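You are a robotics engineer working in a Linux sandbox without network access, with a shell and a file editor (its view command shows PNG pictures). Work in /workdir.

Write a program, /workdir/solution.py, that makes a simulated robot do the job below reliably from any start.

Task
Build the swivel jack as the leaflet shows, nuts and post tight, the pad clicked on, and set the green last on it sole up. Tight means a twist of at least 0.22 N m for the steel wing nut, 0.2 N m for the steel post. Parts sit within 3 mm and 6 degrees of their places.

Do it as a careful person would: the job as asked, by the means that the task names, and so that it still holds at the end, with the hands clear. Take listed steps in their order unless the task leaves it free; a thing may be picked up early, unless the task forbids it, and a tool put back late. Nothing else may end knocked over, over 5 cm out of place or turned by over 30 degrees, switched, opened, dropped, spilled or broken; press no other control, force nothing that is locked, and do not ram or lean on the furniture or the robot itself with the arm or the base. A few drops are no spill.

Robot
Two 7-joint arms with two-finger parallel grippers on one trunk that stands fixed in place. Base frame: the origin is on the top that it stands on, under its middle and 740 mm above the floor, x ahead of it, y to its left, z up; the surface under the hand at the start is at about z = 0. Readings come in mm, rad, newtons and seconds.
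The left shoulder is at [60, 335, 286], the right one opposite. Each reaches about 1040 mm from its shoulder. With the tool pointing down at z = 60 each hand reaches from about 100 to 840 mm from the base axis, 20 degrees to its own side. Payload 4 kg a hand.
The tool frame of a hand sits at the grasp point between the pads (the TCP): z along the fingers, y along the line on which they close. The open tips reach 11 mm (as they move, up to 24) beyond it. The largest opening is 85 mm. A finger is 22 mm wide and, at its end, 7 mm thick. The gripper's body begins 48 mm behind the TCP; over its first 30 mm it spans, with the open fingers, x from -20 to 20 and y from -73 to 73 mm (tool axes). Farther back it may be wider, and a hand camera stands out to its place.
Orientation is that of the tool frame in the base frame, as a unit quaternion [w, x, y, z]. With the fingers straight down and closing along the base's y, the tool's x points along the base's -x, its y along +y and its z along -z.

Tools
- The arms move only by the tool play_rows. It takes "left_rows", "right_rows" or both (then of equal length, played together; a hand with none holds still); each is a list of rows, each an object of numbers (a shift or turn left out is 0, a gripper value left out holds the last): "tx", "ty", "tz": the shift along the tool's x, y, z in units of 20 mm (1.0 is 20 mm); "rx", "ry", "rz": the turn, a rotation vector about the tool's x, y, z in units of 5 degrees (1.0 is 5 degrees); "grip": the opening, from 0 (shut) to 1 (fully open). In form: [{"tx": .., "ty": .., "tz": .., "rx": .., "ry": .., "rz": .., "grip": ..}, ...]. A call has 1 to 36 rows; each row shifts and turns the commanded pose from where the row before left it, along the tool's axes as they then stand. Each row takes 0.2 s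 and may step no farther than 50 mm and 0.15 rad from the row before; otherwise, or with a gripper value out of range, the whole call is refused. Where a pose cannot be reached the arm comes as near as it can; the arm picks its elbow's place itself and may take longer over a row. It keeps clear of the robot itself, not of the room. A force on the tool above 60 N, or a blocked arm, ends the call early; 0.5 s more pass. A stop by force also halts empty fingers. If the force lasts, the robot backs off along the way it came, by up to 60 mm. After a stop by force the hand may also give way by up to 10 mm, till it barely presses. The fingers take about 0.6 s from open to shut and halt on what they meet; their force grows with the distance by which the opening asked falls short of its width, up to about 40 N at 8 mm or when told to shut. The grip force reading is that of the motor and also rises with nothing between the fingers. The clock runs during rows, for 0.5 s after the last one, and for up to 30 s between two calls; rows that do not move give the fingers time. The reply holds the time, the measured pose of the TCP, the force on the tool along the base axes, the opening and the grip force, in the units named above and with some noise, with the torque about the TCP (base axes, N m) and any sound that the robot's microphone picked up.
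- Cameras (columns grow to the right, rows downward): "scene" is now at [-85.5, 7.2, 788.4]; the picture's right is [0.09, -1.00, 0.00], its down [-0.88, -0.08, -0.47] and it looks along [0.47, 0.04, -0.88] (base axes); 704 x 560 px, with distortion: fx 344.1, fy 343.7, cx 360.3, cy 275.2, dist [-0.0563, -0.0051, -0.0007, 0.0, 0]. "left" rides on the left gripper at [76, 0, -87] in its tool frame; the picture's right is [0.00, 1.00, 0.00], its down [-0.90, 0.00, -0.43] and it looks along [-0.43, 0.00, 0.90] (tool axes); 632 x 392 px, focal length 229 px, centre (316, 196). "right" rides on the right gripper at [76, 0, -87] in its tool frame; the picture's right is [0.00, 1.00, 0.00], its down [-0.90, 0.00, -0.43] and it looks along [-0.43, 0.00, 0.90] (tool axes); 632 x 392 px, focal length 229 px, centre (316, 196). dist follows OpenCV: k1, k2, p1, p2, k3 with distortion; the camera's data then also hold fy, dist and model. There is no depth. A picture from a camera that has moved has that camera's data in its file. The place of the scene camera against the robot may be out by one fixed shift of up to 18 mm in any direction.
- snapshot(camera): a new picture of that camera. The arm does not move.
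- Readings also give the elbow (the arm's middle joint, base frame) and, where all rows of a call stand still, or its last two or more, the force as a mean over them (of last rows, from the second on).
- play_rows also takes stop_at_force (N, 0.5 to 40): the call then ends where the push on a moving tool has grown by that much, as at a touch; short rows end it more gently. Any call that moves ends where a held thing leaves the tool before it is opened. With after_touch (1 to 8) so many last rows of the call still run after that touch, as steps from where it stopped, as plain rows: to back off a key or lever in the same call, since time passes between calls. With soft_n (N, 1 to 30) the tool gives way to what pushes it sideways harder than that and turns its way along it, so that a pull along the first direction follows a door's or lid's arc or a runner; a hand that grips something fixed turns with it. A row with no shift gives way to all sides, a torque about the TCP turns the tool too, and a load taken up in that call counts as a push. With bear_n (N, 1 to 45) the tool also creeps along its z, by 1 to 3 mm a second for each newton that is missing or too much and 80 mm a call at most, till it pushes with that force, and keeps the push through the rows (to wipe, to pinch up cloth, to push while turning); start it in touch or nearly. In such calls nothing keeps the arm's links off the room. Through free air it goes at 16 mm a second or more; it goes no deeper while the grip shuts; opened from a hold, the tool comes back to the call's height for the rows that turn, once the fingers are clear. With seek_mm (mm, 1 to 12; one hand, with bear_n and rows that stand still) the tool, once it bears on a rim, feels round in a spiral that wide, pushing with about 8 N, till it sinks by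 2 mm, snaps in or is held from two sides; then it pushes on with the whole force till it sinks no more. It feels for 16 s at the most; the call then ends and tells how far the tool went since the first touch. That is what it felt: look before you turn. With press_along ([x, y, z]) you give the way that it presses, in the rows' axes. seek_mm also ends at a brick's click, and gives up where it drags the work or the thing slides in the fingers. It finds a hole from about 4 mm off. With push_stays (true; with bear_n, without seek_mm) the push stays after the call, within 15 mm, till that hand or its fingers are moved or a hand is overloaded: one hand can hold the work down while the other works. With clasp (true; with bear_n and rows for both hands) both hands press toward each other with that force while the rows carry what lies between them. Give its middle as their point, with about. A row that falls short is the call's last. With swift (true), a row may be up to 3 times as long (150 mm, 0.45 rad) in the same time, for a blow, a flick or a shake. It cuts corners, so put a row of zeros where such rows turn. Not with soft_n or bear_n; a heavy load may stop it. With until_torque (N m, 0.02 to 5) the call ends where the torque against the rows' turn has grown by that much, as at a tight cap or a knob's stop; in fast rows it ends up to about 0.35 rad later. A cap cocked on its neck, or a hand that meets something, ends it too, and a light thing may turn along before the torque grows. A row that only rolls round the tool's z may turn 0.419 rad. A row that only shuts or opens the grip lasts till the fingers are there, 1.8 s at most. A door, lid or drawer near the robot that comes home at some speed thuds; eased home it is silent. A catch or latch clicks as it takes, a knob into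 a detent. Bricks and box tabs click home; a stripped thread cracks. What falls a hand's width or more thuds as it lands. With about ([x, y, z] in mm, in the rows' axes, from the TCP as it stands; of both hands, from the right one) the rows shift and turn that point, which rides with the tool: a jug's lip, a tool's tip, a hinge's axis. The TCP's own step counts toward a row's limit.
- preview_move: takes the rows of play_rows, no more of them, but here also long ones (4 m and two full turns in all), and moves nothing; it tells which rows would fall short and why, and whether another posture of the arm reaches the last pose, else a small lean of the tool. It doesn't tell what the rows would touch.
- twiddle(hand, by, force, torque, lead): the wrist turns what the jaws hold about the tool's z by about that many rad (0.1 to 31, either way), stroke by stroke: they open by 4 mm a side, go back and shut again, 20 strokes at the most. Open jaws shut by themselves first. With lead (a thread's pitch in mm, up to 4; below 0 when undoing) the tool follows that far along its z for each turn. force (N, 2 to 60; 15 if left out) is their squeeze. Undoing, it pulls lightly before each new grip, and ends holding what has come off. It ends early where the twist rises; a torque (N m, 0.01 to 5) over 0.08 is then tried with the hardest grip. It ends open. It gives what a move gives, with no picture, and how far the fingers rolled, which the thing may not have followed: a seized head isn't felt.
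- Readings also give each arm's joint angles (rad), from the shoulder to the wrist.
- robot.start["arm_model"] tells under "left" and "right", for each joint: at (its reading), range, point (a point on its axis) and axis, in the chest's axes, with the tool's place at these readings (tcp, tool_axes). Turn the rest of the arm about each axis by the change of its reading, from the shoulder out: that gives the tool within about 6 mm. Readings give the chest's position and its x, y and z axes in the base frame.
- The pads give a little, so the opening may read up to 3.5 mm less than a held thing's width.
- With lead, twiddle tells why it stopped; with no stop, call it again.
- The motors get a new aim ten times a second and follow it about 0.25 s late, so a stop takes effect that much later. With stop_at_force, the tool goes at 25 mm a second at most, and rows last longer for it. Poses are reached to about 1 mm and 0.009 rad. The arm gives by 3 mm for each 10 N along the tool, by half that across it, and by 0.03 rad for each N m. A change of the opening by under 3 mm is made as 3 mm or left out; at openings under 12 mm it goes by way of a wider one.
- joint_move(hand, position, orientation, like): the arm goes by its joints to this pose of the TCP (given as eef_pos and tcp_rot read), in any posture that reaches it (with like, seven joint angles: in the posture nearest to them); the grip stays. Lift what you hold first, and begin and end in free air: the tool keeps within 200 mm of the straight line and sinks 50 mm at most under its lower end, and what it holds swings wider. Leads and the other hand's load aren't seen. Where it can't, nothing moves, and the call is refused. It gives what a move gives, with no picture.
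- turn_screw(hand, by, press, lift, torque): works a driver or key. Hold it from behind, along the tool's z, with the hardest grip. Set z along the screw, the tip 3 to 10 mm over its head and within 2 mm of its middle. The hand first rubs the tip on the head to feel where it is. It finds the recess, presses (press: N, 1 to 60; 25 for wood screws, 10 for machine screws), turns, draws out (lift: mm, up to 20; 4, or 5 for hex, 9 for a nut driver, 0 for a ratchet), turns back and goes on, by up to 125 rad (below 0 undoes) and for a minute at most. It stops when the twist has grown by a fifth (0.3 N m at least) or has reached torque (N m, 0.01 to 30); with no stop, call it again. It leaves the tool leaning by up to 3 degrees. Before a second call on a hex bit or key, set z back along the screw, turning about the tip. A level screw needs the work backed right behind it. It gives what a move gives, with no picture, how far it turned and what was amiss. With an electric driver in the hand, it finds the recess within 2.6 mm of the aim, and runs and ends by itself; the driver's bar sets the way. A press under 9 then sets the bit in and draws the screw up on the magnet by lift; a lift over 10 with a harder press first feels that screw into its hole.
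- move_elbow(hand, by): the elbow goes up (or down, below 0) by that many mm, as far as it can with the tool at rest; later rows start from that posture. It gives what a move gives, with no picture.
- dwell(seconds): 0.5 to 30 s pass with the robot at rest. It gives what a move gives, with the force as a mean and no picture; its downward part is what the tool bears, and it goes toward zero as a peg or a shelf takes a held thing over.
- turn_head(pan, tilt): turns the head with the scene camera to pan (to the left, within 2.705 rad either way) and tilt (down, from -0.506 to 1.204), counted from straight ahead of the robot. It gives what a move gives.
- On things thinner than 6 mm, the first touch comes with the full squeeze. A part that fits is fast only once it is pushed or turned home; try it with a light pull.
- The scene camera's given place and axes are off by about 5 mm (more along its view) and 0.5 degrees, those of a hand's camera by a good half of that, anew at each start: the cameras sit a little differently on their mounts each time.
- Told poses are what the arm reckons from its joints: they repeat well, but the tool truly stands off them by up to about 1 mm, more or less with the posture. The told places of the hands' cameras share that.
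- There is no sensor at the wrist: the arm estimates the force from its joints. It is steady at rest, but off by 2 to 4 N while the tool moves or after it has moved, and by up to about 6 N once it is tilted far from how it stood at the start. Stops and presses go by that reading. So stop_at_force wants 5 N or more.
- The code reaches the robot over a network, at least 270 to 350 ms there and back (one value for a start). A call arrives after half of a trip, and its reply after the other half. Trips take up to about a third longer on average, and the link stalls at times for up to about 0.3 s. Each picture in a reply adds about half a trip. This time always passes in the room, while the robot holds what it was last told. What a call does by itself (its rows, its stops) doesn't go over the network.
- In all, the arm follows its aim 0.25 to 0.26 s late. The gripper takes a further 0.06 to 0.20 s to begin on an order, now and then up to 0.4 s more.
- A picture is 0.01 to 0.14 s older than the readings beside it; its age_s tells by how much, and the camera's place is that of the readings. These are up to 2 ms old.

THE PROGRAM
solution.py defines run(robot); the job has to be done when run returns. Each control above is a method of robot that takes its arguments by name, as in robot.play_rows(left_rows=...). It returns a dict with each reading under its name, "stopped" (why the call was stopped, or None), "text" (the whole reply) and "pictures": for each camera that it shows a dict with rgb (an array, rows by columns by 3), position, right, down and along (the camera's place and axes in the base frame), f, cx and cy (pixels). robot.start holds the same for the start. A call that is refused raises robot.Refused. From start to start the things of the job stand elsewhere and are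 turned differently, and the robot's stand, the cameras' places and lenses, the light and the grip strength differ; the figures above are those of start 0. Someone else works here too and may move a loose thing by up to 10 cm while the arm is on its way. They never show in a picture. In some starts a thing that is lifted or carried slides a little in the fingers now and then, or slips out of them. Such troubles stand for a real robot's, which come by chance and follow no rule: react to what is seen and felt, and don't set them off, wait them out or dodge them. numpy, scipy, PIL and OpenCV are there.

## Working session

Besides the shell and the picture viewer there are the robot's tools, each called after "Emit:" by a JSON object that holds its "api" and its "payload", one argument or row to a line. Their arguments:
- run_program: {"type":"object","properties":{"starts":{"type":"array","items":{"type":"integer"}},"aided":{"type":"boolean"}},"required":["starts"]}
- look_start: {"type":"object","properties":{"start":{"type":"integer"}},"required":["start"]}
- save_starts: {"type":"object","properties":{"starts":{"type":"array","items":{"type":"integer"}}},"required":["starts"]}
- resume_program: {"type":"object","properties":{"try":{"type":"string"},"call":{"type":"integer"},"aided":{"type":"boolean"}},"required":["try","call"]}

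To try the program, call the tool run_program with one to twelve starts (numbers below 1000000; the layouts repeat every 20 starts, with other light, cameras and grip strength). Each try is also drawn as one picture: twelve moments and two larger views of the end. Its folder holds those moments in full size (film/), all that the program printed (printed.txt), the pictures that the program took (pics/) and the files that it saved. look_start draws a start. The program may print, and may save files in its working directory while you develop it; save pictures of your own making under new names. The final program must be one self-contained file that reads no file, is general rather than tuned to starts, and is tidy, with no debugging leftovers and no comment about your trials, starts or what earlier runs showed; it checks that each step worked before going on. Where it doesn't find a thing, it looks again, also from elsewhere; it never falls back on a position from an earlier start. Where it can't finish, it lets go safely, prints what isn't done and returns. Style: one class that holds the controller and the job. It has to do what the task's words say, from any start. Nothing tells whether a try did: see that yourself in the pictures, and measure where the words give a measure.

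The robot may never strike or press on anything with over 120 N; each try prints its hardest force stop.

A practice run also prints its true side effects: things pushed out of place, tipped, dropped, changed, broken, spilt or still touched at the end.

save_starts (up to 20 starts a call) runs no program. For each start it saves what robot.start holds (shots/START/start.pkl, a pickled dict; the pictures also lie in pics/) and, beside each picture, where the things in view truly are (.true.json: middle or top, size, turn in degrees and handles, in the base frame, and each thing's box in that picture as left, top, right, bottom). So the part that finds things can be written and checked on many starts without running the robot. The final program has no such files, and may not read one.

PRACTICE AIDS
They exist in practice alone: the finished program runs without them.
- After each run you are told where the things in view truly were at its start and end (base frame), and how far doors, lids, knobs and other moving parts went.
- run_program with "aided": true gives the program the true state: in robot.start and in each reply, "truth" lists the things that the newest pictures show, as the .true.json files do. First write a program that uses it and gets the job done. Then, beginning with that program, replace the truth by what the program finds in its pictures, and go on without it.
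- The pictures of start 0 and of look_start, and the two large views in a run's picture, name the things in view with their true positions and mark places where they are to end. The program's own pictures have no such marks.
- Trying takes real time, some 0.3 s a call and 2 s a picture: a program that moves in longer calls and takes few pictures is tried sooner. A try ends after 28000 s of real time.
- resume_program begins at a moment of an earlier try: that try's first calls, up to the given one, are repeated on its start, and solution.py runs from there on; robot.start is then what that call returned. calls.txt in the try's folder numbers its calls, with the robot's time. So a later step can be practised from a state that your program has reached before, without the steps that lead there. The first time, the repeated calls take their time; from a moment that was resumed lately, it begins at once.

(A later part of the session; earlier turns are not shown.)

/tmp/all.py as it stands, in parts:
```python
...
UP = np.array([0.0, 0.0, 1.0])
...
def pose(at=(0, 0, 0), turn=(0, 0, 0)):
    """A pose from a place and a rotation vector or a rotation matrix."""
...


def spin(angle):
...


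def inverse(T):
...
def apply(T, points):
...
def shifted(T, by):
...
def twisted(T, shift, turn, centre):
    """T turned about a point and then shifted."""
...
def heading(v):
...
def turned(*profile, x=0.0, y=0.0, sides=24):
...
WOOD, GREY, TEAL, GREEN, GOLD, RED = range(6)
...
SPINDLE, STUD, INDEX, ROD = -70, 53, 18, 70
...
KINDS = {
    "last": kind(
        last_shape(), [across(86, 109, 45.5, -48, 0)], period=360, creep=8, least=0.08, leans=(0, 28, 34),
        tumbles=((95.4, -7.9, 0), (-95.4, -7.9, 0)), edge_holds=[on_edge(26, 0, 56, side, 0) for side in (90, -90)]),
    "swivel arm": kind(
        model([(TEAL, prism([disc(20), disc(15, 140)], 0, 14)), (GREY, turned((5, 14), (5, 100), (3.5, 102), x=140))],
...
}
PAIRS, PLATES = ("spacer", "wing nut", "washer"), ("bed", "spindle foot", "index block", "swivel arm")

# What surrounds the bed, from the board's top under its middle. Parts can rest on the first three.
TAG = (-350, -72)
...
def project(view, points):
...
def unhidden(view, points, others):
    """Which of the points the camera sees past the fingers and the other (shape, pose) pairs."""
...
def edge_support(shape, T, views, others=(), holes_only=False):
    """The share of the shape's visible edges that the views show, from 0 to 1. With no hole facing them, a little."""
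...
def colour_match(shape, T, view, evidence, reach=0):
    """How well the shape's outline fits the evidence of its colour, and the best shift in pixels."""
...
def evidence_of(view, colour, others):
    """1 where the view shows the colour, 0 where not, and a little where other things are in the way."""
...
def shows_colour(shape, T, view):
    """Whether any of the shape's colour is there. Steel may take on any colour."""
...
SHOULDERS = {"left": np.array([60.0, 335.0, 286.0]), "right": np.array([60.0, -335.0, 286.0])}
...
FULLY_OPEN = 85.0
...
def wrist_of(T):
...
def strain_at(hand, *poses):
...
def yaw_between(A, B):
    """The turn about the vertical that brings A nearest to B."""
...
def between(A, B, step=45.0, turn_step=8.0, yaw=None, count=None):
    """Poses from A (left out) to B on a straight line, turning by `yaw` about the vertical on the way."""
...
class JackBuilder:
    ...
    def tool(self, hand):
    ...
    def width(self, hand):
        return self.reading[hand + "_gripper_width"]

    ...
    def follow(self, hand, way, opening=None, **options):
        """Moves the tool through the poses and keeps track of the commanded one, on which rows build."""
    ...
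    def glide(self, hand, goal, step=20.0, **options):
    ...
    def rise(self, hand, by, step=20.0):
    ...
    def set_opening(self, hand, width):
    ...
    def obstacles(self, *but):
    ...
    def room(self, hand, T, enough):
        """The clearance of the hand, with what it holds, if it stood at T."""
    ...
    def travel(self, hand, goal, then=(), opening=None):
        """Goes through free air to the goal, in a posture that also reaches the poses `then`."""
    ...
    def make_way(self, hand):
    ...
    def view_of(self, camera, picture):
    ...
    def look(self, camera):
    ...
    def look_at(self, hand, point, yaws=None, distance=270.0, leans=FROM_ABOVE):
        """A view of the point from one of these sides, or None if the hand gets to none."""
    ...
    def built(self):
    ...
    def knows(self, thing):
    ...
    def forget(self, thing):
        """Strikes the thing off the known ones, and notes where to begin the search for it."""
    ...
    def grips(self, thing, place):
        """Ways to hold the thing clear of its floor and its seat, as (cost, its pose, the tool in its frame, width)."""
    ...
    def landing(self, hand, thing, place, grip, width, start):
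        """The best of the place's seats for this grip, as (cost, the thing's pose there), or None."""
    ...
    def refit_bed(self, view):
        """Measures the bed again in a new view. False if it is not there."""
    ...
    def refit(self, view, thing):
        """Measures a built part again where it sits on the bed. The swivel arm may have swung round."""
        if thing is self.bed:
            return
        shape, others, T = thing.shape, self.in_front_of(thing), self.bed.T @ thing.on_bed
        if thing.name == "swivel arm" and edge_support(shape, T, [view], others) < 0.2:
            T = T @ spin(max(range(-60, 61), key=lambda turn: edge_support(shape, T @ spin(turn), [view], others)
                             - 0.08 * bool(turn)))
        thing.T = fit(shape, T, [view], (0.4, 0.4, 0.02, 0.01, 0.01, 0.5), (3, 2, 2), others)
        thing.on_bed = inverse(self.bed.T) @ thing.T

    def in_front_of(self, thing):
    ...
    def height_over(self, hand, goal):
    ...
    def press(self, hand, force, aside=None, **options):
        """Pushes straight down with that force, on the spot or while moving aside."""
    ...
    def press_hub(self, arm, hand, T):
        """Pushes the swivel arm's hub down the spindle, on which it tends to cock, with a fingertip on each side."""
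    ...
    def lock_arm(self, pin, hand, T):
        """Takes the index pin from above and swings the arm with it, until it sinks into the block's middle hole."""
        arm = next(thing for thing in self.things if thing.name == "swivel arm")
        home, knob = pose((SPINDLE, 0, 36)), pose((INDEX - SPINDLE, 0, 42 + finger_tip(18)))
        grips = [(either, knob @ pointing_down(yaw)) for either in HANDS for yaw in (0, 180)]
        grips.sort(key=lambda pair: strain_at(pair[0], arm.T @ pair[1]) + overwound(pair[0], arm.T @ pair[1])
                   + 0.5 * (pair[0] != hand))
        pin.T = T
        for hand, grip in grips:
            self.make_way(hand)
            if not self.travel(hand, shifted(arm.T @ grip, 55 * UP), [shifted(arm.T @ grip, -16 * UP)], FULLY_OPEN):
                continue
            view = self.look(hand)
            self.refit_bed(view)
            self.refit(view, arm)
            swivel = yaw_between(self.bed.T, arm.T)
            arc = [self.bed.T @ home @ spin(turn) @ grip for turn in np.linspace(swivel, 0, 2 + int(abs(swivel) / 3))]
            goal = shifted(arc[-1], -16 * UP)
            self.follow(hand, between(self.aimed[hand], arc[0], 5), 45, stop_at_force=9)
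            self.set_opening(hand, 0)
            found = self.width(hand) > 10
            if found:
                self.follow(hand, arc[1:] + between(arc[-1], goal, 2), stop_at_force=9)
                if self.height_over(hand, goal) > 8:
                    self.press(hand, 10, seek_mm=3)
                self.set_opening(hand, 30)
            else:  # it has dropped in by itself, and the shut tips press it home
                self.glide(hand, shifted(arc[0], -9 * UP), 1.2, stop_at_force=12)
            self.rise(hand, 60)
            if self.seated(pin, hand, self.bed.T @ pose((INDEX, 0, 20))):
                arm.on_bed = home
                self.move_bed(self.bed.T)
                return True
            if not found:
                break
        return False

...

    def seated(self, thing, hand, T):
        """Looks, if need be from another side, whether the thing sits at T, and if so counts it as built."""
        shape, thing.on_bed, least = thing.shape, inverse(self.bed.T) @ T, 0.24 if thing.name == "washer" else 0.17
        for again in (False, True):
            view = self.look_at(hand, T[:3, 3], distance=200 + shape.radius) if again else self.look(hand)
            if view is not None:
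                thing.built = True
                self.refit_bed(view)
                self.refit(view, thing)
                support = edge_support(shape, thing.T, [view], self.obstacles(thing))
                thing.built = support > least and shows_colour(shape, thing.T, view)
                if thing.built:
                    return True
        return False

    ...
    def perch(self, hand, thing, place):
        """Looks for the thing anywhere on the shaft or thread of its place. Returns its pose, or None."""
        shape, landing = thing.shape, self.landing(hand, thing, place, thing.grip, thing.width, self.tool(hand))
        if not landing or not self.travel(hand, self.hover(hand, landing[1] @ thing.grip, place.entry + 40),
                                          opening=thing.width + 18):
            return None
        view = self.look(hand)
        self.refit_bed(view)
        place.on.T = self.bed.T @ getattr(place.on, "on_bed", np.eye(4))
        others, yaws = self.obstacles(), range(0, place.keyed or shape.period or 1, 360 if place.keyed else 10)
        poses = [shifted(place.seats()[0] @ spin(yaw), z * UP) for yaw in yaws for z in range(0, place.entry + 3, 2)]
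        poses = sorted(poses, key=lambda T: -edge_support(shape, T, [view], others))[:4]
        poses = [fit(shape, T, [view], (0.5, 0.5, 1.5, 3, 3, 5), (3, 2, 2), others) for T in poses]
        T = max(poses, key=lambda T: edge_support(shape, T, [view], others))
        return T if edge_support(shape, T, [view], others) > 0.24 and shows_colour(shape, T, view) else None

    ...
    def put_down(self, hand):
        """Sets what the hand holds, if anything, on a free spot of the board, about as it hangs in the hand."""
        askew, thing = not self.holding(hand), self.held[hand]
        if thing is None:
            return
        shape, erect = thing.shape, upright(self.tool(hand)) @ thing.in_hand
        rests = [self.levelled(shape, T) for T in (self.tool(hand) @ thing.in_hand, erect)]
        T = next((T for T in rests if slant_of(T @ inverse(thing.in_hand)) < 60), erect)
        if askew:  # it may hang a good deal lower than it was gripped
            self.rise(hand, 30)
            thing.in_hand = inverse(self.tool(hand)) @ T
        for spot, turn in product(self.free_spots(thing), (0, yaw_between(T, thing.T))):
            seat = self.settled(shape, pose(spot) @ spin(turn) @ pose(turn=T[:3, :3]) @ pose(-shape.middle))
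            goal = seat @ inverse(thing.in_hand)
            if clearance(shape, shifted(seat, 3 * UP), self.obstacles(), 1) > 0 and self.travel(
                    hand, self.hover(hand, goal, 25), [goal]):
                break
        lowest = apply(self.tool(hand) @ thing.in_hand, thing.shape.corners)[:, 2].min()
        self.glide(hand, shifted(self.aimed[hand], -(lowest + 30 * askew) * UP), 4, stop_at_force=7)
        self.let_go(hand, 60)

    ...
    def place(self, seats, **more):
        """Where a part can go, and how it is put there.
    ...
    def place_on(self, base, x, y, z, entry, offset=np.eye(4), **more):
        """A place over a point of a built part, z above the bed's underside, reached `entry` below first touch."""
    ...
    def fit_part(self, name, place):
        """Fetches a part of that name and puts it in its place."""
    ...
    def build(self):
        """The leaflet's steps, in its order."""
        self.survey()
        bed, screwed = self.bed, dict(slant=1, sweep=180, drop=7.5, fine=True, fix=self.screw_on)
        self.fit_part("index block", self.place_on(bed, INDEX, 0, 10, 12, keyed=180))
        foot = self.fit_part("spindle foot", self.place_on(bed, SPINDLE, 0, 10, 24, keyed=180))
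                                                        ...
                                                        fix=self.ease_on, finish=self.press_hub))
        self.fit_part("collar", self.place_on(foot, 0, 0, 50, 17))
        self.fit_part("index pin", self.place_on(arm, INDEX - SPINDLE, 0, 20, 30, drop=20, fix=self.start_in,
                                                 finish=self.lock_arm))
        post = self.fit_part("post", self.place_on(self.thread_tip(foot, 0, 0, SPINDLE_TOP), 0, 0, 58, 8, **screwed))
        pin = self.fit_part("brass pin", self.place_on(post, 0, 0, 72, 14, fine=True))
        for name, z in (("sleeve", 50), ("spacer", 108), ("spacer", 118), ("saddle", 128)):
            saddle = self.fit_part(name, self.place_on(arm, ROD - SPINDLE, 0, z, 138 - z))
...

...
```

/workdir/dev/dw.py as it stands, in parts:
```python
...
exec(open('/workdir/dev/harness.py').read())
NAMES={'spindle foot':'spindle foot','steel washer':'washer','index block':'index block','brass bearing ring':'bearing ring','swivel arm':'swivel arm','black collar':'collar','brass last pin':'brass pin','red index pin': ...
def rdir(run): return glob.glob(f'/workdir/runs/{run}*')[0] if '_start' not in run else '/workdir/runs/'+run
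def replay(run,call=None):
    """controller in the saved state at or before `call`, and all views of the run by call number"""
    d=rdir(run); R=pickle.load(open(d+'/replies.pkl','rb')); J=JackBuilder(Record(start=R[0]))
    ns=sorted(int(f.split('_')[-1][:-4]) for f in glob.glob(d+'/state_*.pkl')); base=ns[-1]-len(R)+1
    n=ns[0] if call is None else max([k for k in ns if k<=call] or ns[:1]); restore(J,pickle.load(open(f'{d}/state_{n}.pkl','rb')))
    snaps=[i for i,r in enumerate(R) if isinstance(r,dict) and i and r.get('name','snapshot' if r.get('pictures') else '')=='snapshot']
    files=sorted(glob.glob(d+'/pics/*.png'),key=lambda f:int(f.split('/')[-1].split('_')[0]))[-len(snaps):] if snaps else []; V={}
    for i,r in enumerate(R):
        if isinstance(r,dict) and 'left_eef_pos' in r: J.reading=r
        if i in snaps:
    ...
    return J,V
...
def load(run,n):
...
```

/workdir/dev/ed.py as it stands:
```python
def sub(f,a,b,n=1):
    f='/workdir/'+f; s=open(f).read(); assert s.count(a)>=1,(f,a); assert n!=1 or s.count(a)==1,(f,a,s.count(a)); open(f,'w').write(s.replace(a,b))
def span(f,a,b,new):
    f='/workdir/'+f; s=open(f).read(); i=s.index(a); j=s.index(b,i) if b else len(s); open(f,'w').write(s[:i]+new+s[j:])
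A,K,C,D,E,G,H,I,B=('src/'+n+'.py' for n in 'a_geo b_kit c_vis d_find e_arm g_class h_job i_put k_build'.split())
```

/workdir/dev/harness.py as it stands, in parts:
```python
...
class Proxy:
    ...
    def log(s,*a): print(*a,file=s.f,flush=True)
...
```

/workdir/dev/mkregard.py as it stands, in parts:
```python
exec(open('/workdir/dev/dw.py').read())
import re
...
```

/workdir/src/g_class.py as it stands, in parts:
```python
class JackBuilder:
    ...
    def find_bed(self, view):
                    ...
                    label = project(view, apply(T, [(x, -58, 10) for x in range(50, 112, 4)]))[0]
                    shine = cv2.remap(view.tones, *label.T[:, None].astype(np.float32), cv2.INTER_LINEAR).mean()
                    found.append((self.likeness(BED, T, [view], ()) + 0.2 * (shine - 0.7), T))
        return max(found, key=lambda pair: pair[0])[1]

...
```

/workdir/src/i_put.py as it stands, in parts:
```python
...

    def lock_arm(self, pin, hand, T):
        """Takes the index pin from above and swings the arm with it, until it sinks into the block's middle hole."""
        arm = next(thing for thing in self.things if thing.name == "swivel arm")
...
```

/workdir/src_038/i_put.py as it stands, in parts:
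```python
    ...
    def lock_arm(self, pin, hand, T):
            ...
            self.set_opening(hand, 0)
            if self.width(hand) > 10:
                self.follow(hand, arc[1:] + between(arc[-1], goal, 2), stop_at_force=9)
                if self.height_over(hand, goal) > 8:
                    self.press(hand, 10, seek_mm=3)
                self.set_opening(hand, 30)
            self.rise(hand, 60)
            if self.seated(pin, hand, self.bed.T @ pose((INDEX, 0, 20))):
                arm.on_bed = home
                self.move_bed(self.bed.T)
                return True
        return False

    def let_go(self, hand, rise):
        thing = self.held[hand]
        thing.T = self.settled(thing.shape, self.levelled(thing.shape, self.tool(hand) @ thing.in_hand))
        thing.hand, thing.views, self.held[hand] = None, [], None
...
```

View /workdir/view/a.png

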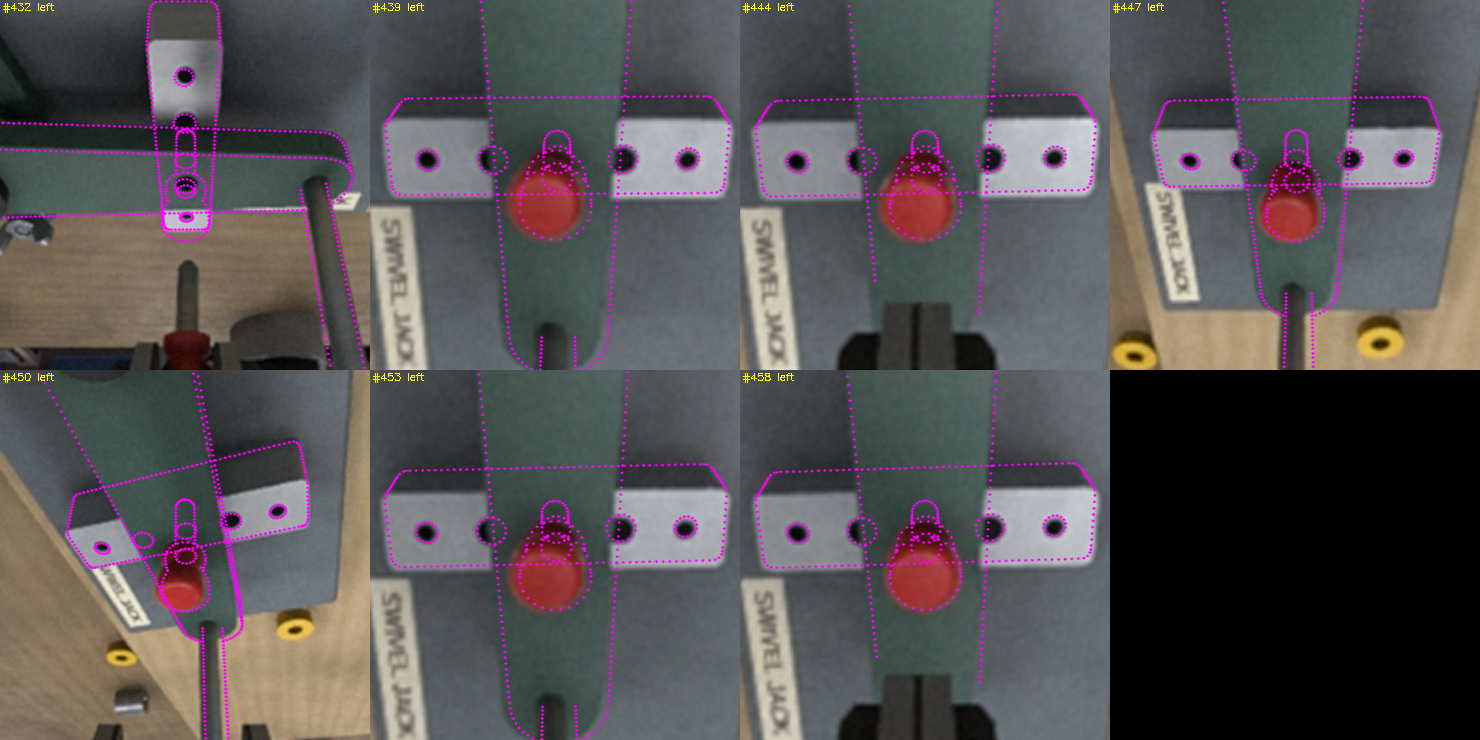

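```bash
cd /workdir && cp -r src src_044 && cat > /tmp/e1.py <<'E'
exec(open('/workdir/dev/ed.py').read())
sub(K,'''PAIRS, PLATES = ("spacer", "wing nut", "washer"), ("bed", "spindle foot", "index block", "swivel arm")
''','''PAIRS, PLATES = ("spacer", "wing nut", "washer"), ("bed", "spindle foot", "index block", "swivel arm")
SWINGING = "swivel arm", "index pin", "sleeve", "spacer", "saddle", "pad"
''')
sub(I,'''        """Measures a built part again where it sits on the bed. The swivel arm may have swung round."""
        if thing is self.bed:
            return
        shape, others, T = thing.shape, self.in_front_of(thing), self.bed.T @ thing.on_bed
        if thing.name == "swivel arm" and edge_support(shape, T, [view], others) < 0.2:
            T = T @ spin(max(range(-60, 61), key=lambda turn: edge_support(shape, T @ spin(turn), [view], others)
                             - 0.08 * bool(turn)))
''','''        """Measures a built part again where it sits on the bed. The swivel arm swings, a little even when locked."""
        def swung(turns, doubt):
            poses = [twisted(T, 0, turn * UP, apply(self.bed.T, (SPINDLE, 0, 0))) for turn in turns]
            return max([T, *poses], key=lambda S: edge_support(shape, S, [view], others) + doubt * (S is T))

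        if thing is self.bed:
            return
        shape, others, T = thing.shape, self.in_front_of(thing), self.bed.T @ thing.on_bed
        if thing.name == "swivel arm" and edge_support(shape, T, [view], others) < 0.2:
            T = swung(range(-60, 61), 0.08)
        if thing.name in SWINGING:
            T = swung(np.arange(-2.4, 2.5, 0.4), 0.05)
''')
sub(I,'''        arm = next(thing for thing in self.things if thing.name == "swivel arm")
        home, knob''','''        built = {thing.name: thing for thing in self.built()}
        arm, collar = built["swivel arm"], built.get("collar")
        home, knob''')
sub(I,'''        for hand, grip in grips:
            self.make_way(hand)
            if not self.travel(hand, shifted(arm.T @ grip, 55 * UP), [shifted(arm.T @ grip, -16 * UP)], FULLY_OPEN):
                continue
            view = self.look(hand)
            self.refit_bed(view)
            self.refit(view, arm)
''','''        for hand, grip in grips[:1] + grips:
            self.make_way(hand)
            if not self.travel(hand, shifted(arm.T @ grip, 55 * UP), [shifted(arm.T @ grip, -16 * UP)], FULLY_OPEN):
                continue
            view = self.look(hand)
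            self.refit_bed(view)
            if self.knows(collar) and not self.sits(collar, view):  # what jolts it off may also cock the hub
                self.forget(collar)
                self.press_hub(arm, hand, arm.T)
                continue
            self.refit(view, arm)
''')
sub(I,'''            found = self.width(hand) > 10
            if found:
                self.follow(hand, arc[1:] + between(arc[-1], goal, 2), stop_at_force=9)
                if self.height_over(hand, goal) > 8:
                    self.press(hand, 10, seek_mm=3)
                self.set_opening(hand, 30)
            else:  # it has dropped in by itself, and the shut tips press it home
                self.glide(hand, shifted(arc[0], -9 * UP), 1.2, stop_at_force=12)
            self.rise(hand, 60)
            if self.seated(pin, hand, self.bed.T @ pose((INDEX, 0, 20))):
                arm.on_bed = home
''','''            if self.width(hand) > 10:
                self.follow(hand, arc[1:] + between(arc[-1], goal, 2), stop_at_force=9)
                if self.height_over(hand, goal) > 8:
                    self.press(hand, 10, seek_mm=3)
            elif abs(swivel) < 4:  # it has dropped in by itself, and the fingers bring it to the middle of its play
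                self.set_opening(hand, 45)
                self.glide(hand, shifted(goal, 2 * UP), 3, stop_at_force=9)
                self.set_opening(hand, 0)
                self.glide(hand, goal, 1, stop_at_force=9)
            found = self.width(hand) > 10
            self.set_opening(hand, 45)
            self.rise(hand, 70)
            if self.seated(pin, hand, self.bed.T @ pose((INDEX, 0, 20))):
                arm.built, arm.on_bed = True, home
''')
sub(I,'''    def seated(self, thing, hand, T):
        """Looks, if need be from another side, whether the thing sits at T, and if so counts it as built."""
        shape, thing.on_bed, least = thing.shape, inverse(self.bed.T) @ T, 0.24 if thing.name == "washer" else 0.17
        for again in (False, True):
            view = self.look_at(hand, T[:3, 3], distance=200 + shape.radius) if again else self.look(hand)
            if view is not None:
                thing.built = True
                self.refit_bed(view)
                self.refit(view, thing)
                support = edge_support(shape, thing.T, [view], self.obstacles(thing))
                thing.built = support > least and shows_colour(shape, thing.T, view)
                if thing.built:
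''','''    def sits(self, thing, view):
        """Whether the view shows a built part in its place."""
        self.refit(view, thing)
        support = edge_support(thing.shape, thing.T, [view], self.obstacles(thing))
        return support > (0.24 if thing.name == "washer" else 0.17) and shows_colour(thing.shape, thing.T, view)

    def seated(self, thing, hand, T):
        """Looks, if need be from another side, whether the thing sits at T, and if so counts it as built."""
        thing.on_bed = inverse(self.bed.T) @ T
        for again in (False, True):
            view = self.look_at(hand, T[:3, 3], distance=200 + thing.shape.radius) if again else self.look(hand)
            if view is not None:
                thing.built = True
                self.refit_bed(view)
                thing.built = self.sits(thing, view)
                if thing.built:
''')
sub(I,'''        shape, landing = thing.shape, self.landing(hand, thing, place, thing.grip, thing.width, self.tool(hand))
''','''        shape, landing = thing.shape, self.landing(hand, thing, place, thing.grip, thing.width, self.tool(hand))
        self.make_way(hand)
''')
sub(I,'''        if thing is None:
            return
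        shape, erect =''','''        if thing is None:
            return
        self.make_way(hand)
        shape, erect =''')
sub(B,'''        self.fit_part("collar", self.place_on(foot, 0, 0, 50, 17))
''','''        over_hub = self.place_on(foot, 0, 0, 50, 17)
        collar = self.fit_part("collar", over_hub)
''')
sub(B,'''                                                 finish=self.lock_arm))
''','''                                                 finish=self.lock_arm))
        if not self.knows(collar):
            self.fit_part("collar", over_hub)
''')
E
python3 /tmp/e1.py; awk 'length>120' src/*.py
cat > /tmp/rf.py <<'E'
exec(open('/workdir/dev/dw.py').read())
import re
for run in sys.argv[1:]:
    L=open(f'runs/{run}/log.txt').read().split('\n'); _,V=replay(run); n=0; st=None; out=[]; seen=False
    for i,l in enumerate(L):
        m=re.match(r'#(\d+) ',l)
        if m: n=int(m.group(1))
        if l.startswith('====='): st=n; J=load(run,st); step=l.split()[2]
        if l.startswith('    refit swivel') and n in V and any(t.name=='swivel arm' for t in J.built()):
            v=V[n]; J.reading=v.reading; J.refit_bed(v); B={t.name:t for t in J.built()}; arm=B['swivel arm']
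            if step=='collar' and v.reading[v.hand+'_gripper_width']>80:
                c=B['collar']; ok=J.sits(c,v); out.append(f"collar {ok} {edge_support(c.shape,c.T,[v],J.obstacles(c)):.2f}")
            J.refit(v,arm); out.append(f"{yaw_between(J.bed.T,arm.T):.1f}:{l.split('sup')[1]}>{edge_support(arm.shape,arm.T,[v],J.in_front_of(arm)):.2f}")
    print(run[-3:],' '.join(out[:12]),flush=True)
E
(timeout 500 python3 /tmp/rf.py $(cd runs; ls -d 044_* ) > /tmp/a.txt &) ; timeout 500 python3 /tmp/rf.py $(cd runs; ls -d 042_*); sleep 15; cat /tmp/a.txt
```

```text
150 0.1:0.59>0.59 collar True 0.43 -0.0:0.43>0.42 -0.1:0.45>0.45 0.0:0.37>0.35 -0.0:0.46>0.46 0.0:0.43>0.43
151 0.3:0.44>0.44 collar True 0.21 0.2:0.36>0.35 0.1:0.35>0.35 0.0:0.35>0.35 0.1:0.36>0.36 0.1:0.33>0.33
152 -0.1:0.41>0.41 collar True 0.37 -0.1:0.43>0.42 -0.1:0.34>0.25 -0.0:0.38>0.38 -0.0:0.40>0.40 -0.1:0.41>0.41
153 -0.3:0.55>0.55 collar True 0.46 -0.3:0.49>0.48 -0.3:0.51>0.51 -0.2:0.52>0.52 -0.4:0.42>0.42 -0.4:0.41>0.41
154 0.0:0.45>0.45 collar True 0.25 0.1:0.32>0.31 -0.2:0.40>0.40 -0.1:0.29>0.28 -0.2:0.34>0.34 -0.2:0.31>0.31
155 -0.0:0.57>0.57 collar True 0.44 -0.0:0.45>0.44 0.0:0.36>0.36 0.3:0.41>0.41 0.4:0.39>0.39 -0.5:0.31>0.30 -0.6:0.35>0.32 -0.6:0.41>0.41 -0.6:0.33>0.34
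156 -0.5:0.47>0.47 collar True 0.51 -0.4:0.37>0.36 0.2:0.52>0.41 -0.2:0.49>0.49 -0.1:0.49>0.44 -0.3:0.48>0.48
157 0.2:0.43>0.43 collar True 0.27 0.4:0.31>0.30 0.1:0.34>0.34 0.3:0.39>0.39 0.4:0.38>0.38 0.4:0.35>0.35
158 -0.2:0.54>0.54 collar True 0.40 -0.1:0.43>0.43 -0.2:0.49>0.47 collar True 0.41 -0.4:0.44>0.43 -0.5:0.42>0.42 0.7:0.47>0.47 1.0:0.48>0.48 1.3:0.50>0.50 1.2:0.41>0.41 1.4:0.39>0.39
165 -0.2:0.47>0.45 collar True 0.43 -0.3:0.49>0.48 -0.1:0.50>0.50 -0.2:0.48>0.48 -0.2:0.48>0.48 -0.3:0.51>0.51
166 0.2:0.42>0.37 collar True 0.38 -0.1:0.42>0.41 -0.0:0.44>0.44 0.0:0.48>0.48 -0.1:0.41>0.41 -0.1:0.40>0.40
167 0.1:0.46>0.46 collar True 0.29 -1.1:0.34>0.33 collar True 0.27 -1.1:0.34>0.33 -1.0:0.37>0.37 -1.0:0.41>0.41 -1.1:0.32>0.32 -1.1:0.40>0.40
168 -0.2:0.60>0.60 collar True 0.55 -0.3:0.52>0.51 -0.3:0.52>0.52 -0.3:0.60>0.60 -0.3:0.46>0.46 -0.3:0.46>0.46
169 -0.0:0.40>0.36 collar True 0.22 0.0:0.33>0.32 0.0:0.30>0.30 -0.0:0.30>0.30 0.1:0.38>0.39 0.2:0.30>0.30
170 0.1:0.54>0.54 collar True 0.52 -0.3:0.37>0.36 -0.4:0.35>0.35 -0.4:0.31>0.31 -0.4:0.28>0.27 -0.3:0.33>0.33
172 0.2:0.60>0.60 collar True 0.47 0.1:0.47>0.46 0.1:0.51>0.51 0.1:0.47>0.47 0.1:0.47>0.47 0.2:0.46>0.46
176 -0.1:0.53>0.53 collar True 0.53 0.1:0.41>0.40 0.2:0.54>0.44 0.2:0.47>0.41 0.3:0.56>0.56 0.1:0.49>0.49
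178 -0.5:0.41>0.41 collar True 0.22 -0.2:0.29>0.30 -0.1:0.29>0.29 0.2:0.27>0.27 0.5:0.27>0.27 0.4:0.37>0.37
180 0.2:0.49>0.48 collar False 0.16 -5.4:0.25>0.25 collar False 0.10 -1.2:0.35>0.34 -1.2:0.13>0.13 collar False 0.15 -0.6:0.36>0.36 collar False 0.15 -0.5:0.35>0.35 -0.6:0.15>0.15 -1.4:0.27>0.28bash: 12513 Killed                     timeout 500 python3 /tmp/rf.py $(cd runs; ls -d 042_*)
```

```bash
cd /workdir && cat src/d_find.py | sed -n 1,110p
```

```text
# ---------------------------------------------------------------- finding things by colour

def chroma(rgb):
    tones = np.log(cv2.GaussianBlur(rgb.astype(np.float32), (0, 0), 0.7) + 6)
    return tones[..., ::2] - tones[..., 1:2]


def wood_tint(view):
    """The colour cast of the bench top, which fills most of a view from above."""
    rows, columns = np.nonzero(view.free[::4, ::4])
    spots = on_level(view, 4 * np.c_[columns, rows], 0)
    bench = (np.abs(spots[:, :2] - (300, 100)) < (220, 500)).all(1)
    tints = view.chroma[::4, ::4][rows[bench], columns[bench]]
    warmth = tints[:, 0] - tints[:, 1]
    return np.median(tints[warmth > np.percentile(warmth, 40)], axis=0)


def colours_of(tints):
    """The colour of each pixel, from its tint against the wood's."""
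    red, blue = np.moveaxis(tints, -1, 0)
    return np.select([(red < -0.4) & (red + blue < -0.6), red < -0.27, (blue < -0.27) & (red < 0.3),
                      (red > 0.25) & (blue > -0.1 - red / 5), blue - 0.6 * red > 0.21],
                     [GREEN, TEAL, GOLD, RED, GREY], WOOD).astype(np.uint8)


def fill(canvas, pixels, value):
    outline = cv2.convexHull((np.clip(pixels, -2e4, 2e4) * 16).astype(np.int32))
    cv2.fillConvexPoly(canvas, outline, value, shift=4)


def paint(canvas, shape, T, view, corner=(0, 0), value=None):
    """Draws the shape's pieces from the back to the front, each in its colour or all in one value."""
    pieces = [(apply(T, piece.corners), piece.colour) for piece in shape.solids]
    for points, colour in sorted(pieces, key=lambda piece: -piece[0].mean(0) @ view.T[:3, 2]):
        depth = (points - view.T[:3, 3]) @ view.T[:3, 2] - 30
        ahead = depth > 0
        share = depth[ahead, None] / (depth[ahead, None] - depth[~ahead])
        cut = points[ahead, None] + share[..., None] * (points[~ahead] - points[ahead, None])
        if ahead.any():
            pixels = project(view, np.vstack([points[ahead], cut.reshape(-1, 3)]))[0]
            fill(canvas, pixels - corner, colour if value is None else value)


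def colour_match(shape, T, view, evidence, reach=0):
    """How well the shape's outline fits the evidence of its colour, and the best shift in pixels."""
    corners = apply(T, shape.corners)
    pixels = project(view, corners)[0]
    corner, size = np.floor(pixels.min(0)) - 5, np.ceil(np.ptp(pixels, axis=0)).astype(int) + 11
    if size.max() > 700:
        return 0.0, np.zeros(2)
    drawn = np.zeros(size[::-1], np.uint8)
    paint(drawn, shape, T, view, corner)
    inside, covered = (drawn == shape.colour).astype(np.float32), (drawn > 0).astype(np.uint8)
    if shape.plain:
        top, depth = np.full(size[::-1], 0.15, np.float32), shape.plain + 9 * np.sin(np.radians(tilt_of(T)))
        fill(top, pixels[corners[:, 2] > corners[:, 2].max() - depth] - corner, 1)
        inside *= top
    for x, y, radius, low, high in shape.holes:
        z = high if T[2, 2] > 0 else low
        if z is not None:
            fill(inside, project(view, apply(T, turned((radius, z), x=x, y=y, sides=12)))[0] - corner, 0)
    around = cv2.dilate(covered, np.ones((7, 7), np.uint8)) > covered
    stencil = (inside / max(inside.sum(), 1) - around / max(around.sum(), 1)).astype(np.float32)
    window = cv2.warpAffine(evidence, np.c_[np.eye(2), reach - corner], tuple(size + 2 * reach),
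                            flags=cv2.INTER_NEAREST, borderValue=0.3)
    _, best, _, at = cv2.minMaxLoc(cv2.matchTemplate(window, stencil, cv2.TM_CCORR))
    return max(best, 0.0), np.array(at, float) - reach


def mark_plates(view, built):
    """Notes where the view shows the tops of the built plates, and where those look smooth and thus bare.

    Teal paint hardly stands out from the bed, so there it is told by being a little greener.
    """
    faces, grey, green = np.zeros_like(view.colours), view.tones.mean(2), -cv2.blur(view.chroma.sum(2), (3, 3))
    cool = np.isin(view.colours, (GREY, TEAL))
    pieces = [(apply(thing.T, piece.corners), k == 0 and thing.name in PLATES and thing.name != "index block")
              for thing in built for k, piece in enumerate(thing.shape.solids)]
    pieces.append((apply(built[0].T, LABEL + 0.1 * UP), False))
    for number, (points, wide) in enumerate(sorted(pieces, key=lambda piece: piece[0][:, 2].max())):
        pixels, depth = project(view, points)
        if depth.min() > 30:
            fill(faces, pixels, 0)
            fill(faces, pixels[points[:, 2] > points[:, 2].max() - 1], wide * (number + 1))
    for number in np.unique(faces * view.free)[1:]:
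        face = smooth = cv2.erode((view.free & (faces == number)).astype(np.uint8), np.ones((3, 3), np.uint8)) > 0
        for _ in range(3):
            trust = (smooth + 0.02 * face).astype(np.float32)
            shading = cv2.blur(grey * trust, (61, 61)) / (cv2.blur(trust, (61, 61)) + 1e-6)
            smooth = face & (np.abs(grey - shading) < 0.05)
        if number == 1 and face.any():
            teal = face & cool & (green > np.median(green[face]) + 0.08)
            view.colours[teal], smooth[teal] = TEAL, False
        view.plates, view.bare = view.plates | face, view.bare | smooth & cool


def evidence_of(view, colour, others):
    """1 where the view shows the colour, 0 where not, and a little where other things are in the way."""
    covered = (~view.free).astype(np.uint8)
    for shape, T in others:
        if shape.solids[0].colour != WOOD:
            paint(covered, shape, T, view, value=1)
    covered = (cv2.dilate(covered, np.ones((3, 3), np.uint8)) > 0) & ~view.plates
    return np.where(covered, 0.3, (view.colours == colour) & ~view.bare).astype(np.float32)


def shows_colour(shape, T, view):
    """Whether any of the shape's colour is there. Steel may take on any colour."""
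    return shape.colour == GREY or colour_match(shape, T, view, evidence_of(view, shape.colour, ()))[0] > 0.1
```

```bash
cd /workdir && cat > /tmp/rf.py <<'E'
exec(open('/workdir/dev/dw.py').read())
import re
def oneview(J,run,n):
    R=pickle.load(open(rdir(run)+'/replies.pkl','rb')); snaps=[i for i,r in enumerate(R) if isinstance(r,dict) and i and r.get('name')=='snapshot']
    files=sorted(glob.glob(rdir(run)+'/pics/*.png'),key=lambda f:int(f.split('/')[-1].split('_')[0]))[-len(snaps):]
    J.reading=[r for r in R[:n+1] if isinstance(r,dict) and 'left_eef_pos' in r][-1]
    f=files[snaps.index(n)]; h=f.split('_')[-1][:-4]; c=dict(R[n]['pictures'][h]); c['rgb']=cam.load(f[:-4])['rgb']; v=J.view_of(h,c); v.rgb=c['rgb']; v.name=f'{run[-3:]} #{n} {h}'; v.hand=h; return v
for run in sys.argv[1:]:
    L=open(f'runs/{run}/log.txt').read().split('\n'); n=0; st=None; out=[]
    for i,l in enumerate(L):
        m=re.match(r'#(\d+) ',l)
        if m: n=int(m.group(1))
        if l.startswith('====='): st=n; step=l.split()[2]
        if l.startswith('    refit swivel') and step in('collar','bearing'):
            J=load(run,st); v=oneview(J,run,n)
            if J.width(v.hand)<80: continue
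            J.refit_bed(v); T=J.bed.T@pose((SPINDLE,0,50))
            px=project(v,apply(T,turned((12,8))))[0].round().astype(int); ok=unhidden(v,apply(T,turned((12,8))),())
            c=v.colours[px[ok,1],px[ok,0]]
            out.append(f"{step} n{ok.sum()} teal{(c==TEAL).mean():.2f} grey{(c==GREY).mean():.2f} cm{colour_match(KINDS['collar'],T,v,evidence_of(v,GREY,()))[0]:.2f}")
    print(run[-3:],' | '.join(out[:4]),flush=True)
E
sed -n '/^def oneview/,/return v$/p' /tmp/rf.py >> dev/dw.py; timeout 500 python3 /tmp/rf.py $(cd runs; ls -d 038_* 042_* 044_*)
```

```text
120 bearing n24 teal1.00 grey0.00 cm0.02 | collar n24 teal0.00 grey1.00 cm0.64
121 bearing n24 teal1.00 grey0.00 cm0.06 | collar n24 teal0.00 grey1.00 cm0.26
122 bearing n24 teal1.00 grey0.00 cm0.04 | collar n24 teal0.00 grey1.00 cm0.39
123 bearing n24 teal1.00 grey0.00 cm0.00 | collar n24 teal0.00 grey1.00 cm0.27
124 bearing n24 teal1.00 grey0.00 cm0.00 | collar n24 teal0.00 grey1.00 cm0.54
125 bearing n24 teal0.92 grey0.08 cm0.04 | collar n24 teal0.00 grey1.00 cm0.37 | collar n24 teal0.00 grey1.00 cm0.33 | collar n24 teal0.00 grey1.00 cm0.71
126 bearing n24 teal0.83 grey0.17 cm0.09 | collar n24 teal0.00 grey1.00 cm0.26
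127 bearing n24 teal1.00 grey0.00 cm0.05 | collar n24 teal0.00 grey1.00 cm0.30
129 bearing n24 teal1.00 grey0.00 cm0.02 | collar n24 teal0.00 grey1.00 cm0.31
132 bearing n24 teal1.00 grey0.00 cm0.02 | collar n24 teal0.00 grey1.00 cm0.36
137 bearing n24 teal0.96 grey0.04 cm0.07 | collar n24 teal0.00 grey1.00 cm0.14
138 bearing n24 teal1.00 grey0.00 cm0.03 | collar n24 teal0.00 grey1.00 cm0.52
150 bearing n24 teal1.00 grey0.00 cm0.02 | collar n24 teal0.00 grey1.00 cm0.14
151 bearing n24 teal1.00 grey0.00 cm0.02 | collar n24 teal0.00 grey1.00 cm0.63
152 bearing n24 teal1.00 grey0.00 cm0.00 | collar n24 teal0.00 grey1.00 cm0.59
153 bearing n24 teal0.92 grey0.08 cm0.07 | collar n24 teal0.00 grey1.00 cm0.04
154 bearing n24 teal1.00 grey0.00 cm0.02 | collar n24 teal0.00 grey1.00 cm0.44
155 bearing n24 teal1.00 grey0.00 cm0.07 | collar n24 teal0.00 grey1.00 cm0.47
156 bearing n24 teal1.00 grey0.00 cm0.00 | collar n24 teal0.00 grey1.00 cm0.69
157 bearing n24 teal1.00 grey0.00 cm0.07 | collar n24 teal0.00 grey1.00 cm0.23
158 bearing n24 teal1.00 grey0.00 cm0.05 | collar n24 teal0.00 grey1.00 cm0.36 | collar n24 teal0.00 grey1.00 cm0.32
159 bearing n24 teal1.00 grey0.00 cm0.05 | collar n24 teal0.00 grey1.00 cm0.35
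165 bearing n24 teal0.79 grey0.21 cm0.14 | collar n24 teal0.00 grey1.00 cm0.16
166 bearing n24 teal1.00 grey0.00 cm0.04 | collar n24 teal0.00 grey1.00 cm0.49
167 bearing n24 teal1.00 grey0.00 cm0.06 | collar n24 teal0.00 grey1.00 cm0.27 | collar n24 teal0.00 grey1.00 cm0.26
168 bearing n24 teal0.88 grey0.12 cm0.09 | collar n24 teal0.00 grey1.00 cm0.33
169 bearing n24 teal1.00 grey0.00 cm0.03 | collar n24 teal0.00 grey1.00 cm0.50
170 bearing n24 teal1.00 grey0.00 cm0.02 | collar n24 teal0.00 grey1.00 cm0.69
172 bearing n24 teal1.00 grey0.00 cm0.00 | collar n24 teal0.00 grey1.00 cm0.32
176 bearing n24 teal1.00 grey0.00 cm0.00 | collar n24 teal0.00 grey1.00 cm0.67
178 bearing n24 teal1.00 grey0.00 cm0.00 | collar n24 teal0.00 grey1.00 cm0.25
180 bearing n24 teal1.00 grey0.00 cm0.04 | collar n24 teal0.83 grey0.00 cm0.00 | collar n24 teal0.96 grey0.04 cm0.00 | collar n24 teal1.00 grey0.00 cm0.01
```

```bash
cd /workdir && cat > /tmp/e1.py <<'E'
exec(open('/workdir/dev/ed.py').read())
sub(I,'''    def sits(self, thing, view):
        """Whether the view shows a built part in its place."""
        self.refit(view, thing)
        support = edge_support(thing.shape, thing.T, [view], self.obstacles(thing))
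        return support > (0.24 if thing.name == "washer" else 0.17) and shows_colour(thing.shape, thing.T, view)

    def seated(self, thing, hand, T):
        """Looks, if need be from another side, whether the thing sits at T, and if so counts it as built."""
        thing.on_bed = inverse(self.bed.T) @ T
        for again in (False, True):
            view = self.look_at(hand, T[:3, 3], distance=200 + thing.shape.radius) if again else self.look(hand)
            if view is not None:
                thing.built = True
                self.refit_bed(view)
                thing.built = self.sits(thing, view)
                if thing.built:
''','''    def seated(self, thing, hand, T):
        """Looks, if need be from another side, whether the thing sits at T, and if so counts it as built."""
        shape, thing.on_bed, least = thing.shape, inverse(self.bed.T) @ T, 0.24 if thing.name == "washer" else 0.17
        for again in (False, True):
            view = self.look_at(hand, T[:3, 3], distance=200 + shape.radius) if again else self.look(hand)
            if view is not None:
                thing.built = True
                self.refit_bed(view)
                self.refit(view, thing)
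                support = edge_support(shape, thing.T, [view], self.obstacles(thing))
                thing.built = support > least and shows_colour(shape, thing.T, view)
                if thing.built:
''')
sub(I,'''            if self.knows(collar) and not self.sits(collar, view):  # what jolts it off may also cock the hub
''','''            if self.knows(collar) and self.hub_bare(view):  # a jolt that throws the collar off also lifts the hub
''')
sub(I,'''    def lock_arm(self, pin, hand, T):
''','''    def hub_bare(self, view):
        """Whether the swivel arm's paint shows where the collar should lie."""
        ring = apply(self.bed.T, turned((12, 58), x=SPINDLE))
        return (sampled(view.colours, project(view, ring)[0], cv2.INTER_NEAREST) == TEAL).mean() > 0.5

    def lock_arm(self, pin, hand, T):
''')
sub(G,'''                    shine = cv2.remap(view.tones, *label.T[:, None].astype(np.float32), cv2.INTER_LINEAR).mean()
''','''                    shine = sampled(view.tones, label).mean()
''')
sub(D,'''def fill(canvas, pixels, value):
''','''def sampled(picture, pixels, how=cv2.INTER_LINEAR):
    return cv2.remap(picture, *pixels.T[:, None].astype(np.float32), how)


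def fill(canvas, pixels, value):
''')
E
python3 /tmp/e1.py; awk 'length>120' src/*.py; grep -n "remap" src/*.py; cat dev/mk.py; ls dev/s_*.py; sed -n '/def lock_arm/,/def let_go/p' src/i_put.py; sed -n 440,448p runs/044_start180/calls.txt | cut -c1-150
```

```text
src/c_vis.py:71:    profile = cv2.remap(view.tones, at[..., 0], at[..., 1], cv2.INTER_LINEAR, borderMode=cv2.BORDER_REPLICATE)
src/d_find.py:27:    return cv2.remap(picture, *pixels.T[:, None].astype(np.float32), how)
"""mk.py [script.py [run call]] : builds solution.py; 'final' builds it without the harness"""
import sys,glob
src=''.join(open(f).read() for f in sorted(glob.glob('/workdir/src/[a-k]_*.py')))
if sys.argv[1:]==['final']: out=src+open('/workdir/src/z_run.py').read()
else:
    out=src+open('/workdir/dev/harness.py').read()
    out+=open(sys.argv[1]).read() if len(sys.argv)>1 else 'def script(J,P): J.build()\n'
    out+='RESUME=%r\n'%(None if len(sys.argv)<3 else (int(sys.argv[3]),open(f'/workdir/runs/{sys.argv[2]}/state_{sys.argv[3]}.pkl','rb').read()),)
open('/workdir/solution.py','w').write(out); compile(out,'s','exec')
dev/s_arm.py
dev/s_block.py
dev/s_drag.py
dev/s_exp.py
dev/s_full.py
dev/s_last.py
dev/s_last2.py
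dev/s_nut.py
dev/s_pad.py
dev/s_pos.py
dev/s_survey.py
dev/s_tumble.py
    def lock_arm(self, pin, hand, T):
        """Takes the index pin from above and swings the arm with it, until it sinks into the block's middle hole."""
        built = {thing.name: thing for thing in self.built()}
        arm, collar = built["swivel arm"], built.get("collar")
        home, knob = pose((SPINDLE, 0, 36)), pose((INDEX - SPINDLE, 0, 42 + finger_tip(18)))
        grips = [(either, knob @ pointing_down(yaw)) for either in HANDS for yaw in (0, 180)]
        grips.sort(key=lambda pair: strain_at(pair[0], arm.T @ pair[1]) + overwound(pair[0], arm.T @ pair[1])
                   + 0.5 * (pair[0] != hand))
        pin.T = T
        for hand, grip in grips[:1] + grips:
            self.make_way(hand)
            if not self.travel(hand, shifted(arm.T @ grip, 55 * UP), [shifted(arm.T @ grip, -16 * UP)], FULLY_OPEN):
                continue
            view = self.look(hand)
            self.refit_bed(view)
            if self.knows(collar) and self.hub_bare(view):  # a jolt that throws the collar off also lifts the hub
                self.forget(collar)
                self.press_hub(arm, hand, arm.T)
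                continue
            self.refit(view, arm)
            swivel = yaw_between(self.bed.T, arm.T)
            arc = [self.bed.T @ home @ spin(turn) @ grip for turn in np.linspace(swivel, 0, 2 + int(abs(swivel) / 3))]
            goal = shifted(arc[-1], -16 * UP)
            self.follow(hand, between(self.aimed[hand], arc[0], 5), 45, stop_at_force=9)
            self.set_opening(hand, 0)
            if self.width(hand) > 10:
                self.follow(hand, arc[1:] + between(arc[-1], goal, 2), stop_at_force=9)
                if self.height_over(hand, goal) > 8:
                    self.press(hand, 10, seek_mm=3)
            elif abs(swivel) < 4:  # it has dropped in by itself, and the fingers bring it to the middle of its play
                self.set_opening(hand, 45)
                self.glide(hand, shifted(goal, 2 * UP), 3, stop_at_force=9)
                self.set_opening(hand, 0)
                self.glide(hand, goal, 1, stop_at_force=9)
            found = self.width(hand) > 10
            self.set_opening(hand, 45)
            self.rise(hand, 70)
            if self.seated(pin, hand, self.bed.T @ pose((INDEX, 0, 20))):
                arm.built, arm.on_bed = True, home
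                self.move_bed(self.bed.T)
                return True
            if not found:
                break
        return False

    def let_go(self, hand, rise):
440 892.5 s snapshot
441 894.2 s play_rows
442 896.7 s play_rows
443 898.0 s play_rows
444 899.5 s play_rows
445 899.9 s preview_move
446 903.9 s play_rows
447 904.2 s snapshot
448 908.2 s play_rows
```

```bash
cd /workdir && cat > /tmp/slit.py <<'E'
exec(open('/workdir/dev/dw.py').read())
for d in sorted(glob.glob('runs/04[024]*/replies.pkl')+glob.glob('runs/038*/replies.pkl'),key=lambda d:int(d.split('start')[1].split('/')[0])%20):
    R=pickle.load(open(d,'rb')); out=[]; last=R[0]
    for i,r in enumerate(R):
        if isinstance(r,dict) and 'left_eef_pos' in r: last=r
        if isinstance(r,dict) and r.get('name')=='snapshot' and r['kw']['camera']!='scene':
            h=r['kw']['camera']; T=pose(last[h+'_eef_pos'],Rotation.from_quat(np.roll(last[h+'_tcp_rot'],-1)).as_matrix()); w=wrist_of(T); s=w-SHOULDERS[h]
            if abs(heading(s))>100 or np.hypot(*s[:2])<150: out.append(f"#{i}{h[0]} b{heading(s):.0f} r{np.hypot(*s[:2]):.0f} x{w[0]:.0f}")
    if out: print(d[5:17],int(d.split('start')[1].split('/')[0])%20,out[:6])
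J=load('044_start180',53); R=pickle.load(open('runs/044_start180/replies.pkl','rb')); J.reading=R[14]; T=J.tool('right')
for w in R[17]['kw']['right_rows']:
    T=T@pose([20*w[k] for k in('tx','ty','tz')],[5*w[k] for k in('rx','ry','rz')]); print(T[:3,3].round(),(wrist_of(T)-SHOULDERS['right']).round(),round(float(strain_at('right',T)),1),round(float(J.room('right',T,60))))
E
python3 /tmp/slit.py
```

```text
040_start60/ 0 ['#18r b115 r227 x-36']
044_start180 0 ['#15r b121 r230 x-58']
038_start120 0 ['#14r b119 r245 x-59', '#621l b120 r293 x-86', '#650l b102 r359 x-14']
040_start61/ 1 ['#275l b102 r340 x-13', '#298l b108 r398 x-64']
038_start122 2 ['#14r b114 r202 x-22']
038_start123 3 ['#14r b112 r205 x-19']
038_start125 5 ['#532r b110 r482 x-103', '#536r b110 r484 x-103']
044_start166 6 ['#15r b111 r185 x-5']
040_start66/ 6 ['#14r b113 r198 x-17', '#135r b109 r209 x-8']
038_start126 6 ['#15r b108 r189 x1']
040_start67/ 7 ['#15r b101 r200 x24', '#148r b109 r208 x-8']
044_start167 7 ['#14r b113 r198 x-19', '#469l b-107 r491 x-82', '#479l b-107 r493 x-85']
038_start127 7 ['#500l b-107 r495 x-85', '#509l b-107 r495 x-84']
042_start152 12 ['#15r b106 r196 x6']
044_start172 12 ['#50l b109 r372 x-58', '#53l b162 r364 x-287']
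038_start132 12 ['#15r b113 r191 x-16']
042_start155 15 ['#14r b112 r206 x-18']
042_start156 16 ['#656r b129 r290 x-122', '#660r b129 r290 x-122']
044_start178 18 ['#15r b113 r196 x-17']
[  39. -182.  243.] [-118.  197.  247.] 0.1 36
[  39. -182.  282.] [-118.  197.  286.] 0.0 36
[  39. -182.  321.] [-119.  197.  326.] 0.0 33
[  39. -182.  360.] [-119.  197.  365.] 0.2 39
[  39. -182.  399.] [-119.  197.  404.] 0.7 43
[  63. -217.  400.] [-87. 162. 406.] 0.8 46
[  88. -252.  400.] [-56. 126. 408.] 1.0 37
[ 112. -287.  400.] [-25.  90. 411.] 1.1 40
[ 136. -322.  400.] [  6.  53. 412.] 0.9 39
[ 161. -357.  400.] [ 37.  17. 414.] 0.2 46
[ 185. -392.  400.] [ 68. -20. 416.] 0.0 60
[ 210. -427.  400.] [ 99. -58. 417.] 0.0 60
[ 234. -462.  400.] [130. -95. 419.] 0.0 60
[ 259. -497.  400.] [ 160. -133.  420.] 0.0 60
[ 283. -533.  400.] [ 191. -172.  421.] 0.0 60
[ 307. -568.  400.] [ 221. -210.  422.] 0.0 60
[ 332. -603.  401.] [ 251. -249.  423.] 0.0 60
[ 356. -638.  401.] [ 281. -288.  423.] 0.0 60
[ 381. -673.  401.] [ 310. -328.  424.] 0.0 60
[ 405. -708.  401.] [ 340. -368.  424.] 0.8 60
[ 430. -743.  401.] [ 369. -407.  424.] 1.9 60
[ 430. -743.  401.] [ 343. -380.  422.] 0.7 60
[ 430. -743.  401.] [ 318. -352.  415.] 0.2 60
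[ 430. -743.  401.] [ 294. -325.  404.] 0.0 60
[ 430. -743.  401.] [ 271. -300.  388.] 0.0 60
[ 430. -743.  401.] [ 250. -276.  368.] 0.0 60
[ 430. -743.  401.] [ 230. -254.  344.] 0.0 60
[ 430. -743.  366.] [ 230. -254.  309.] 0.0 60
[ 430. -743.  331.] [ 230. -254.  274.] 0.0 60
```

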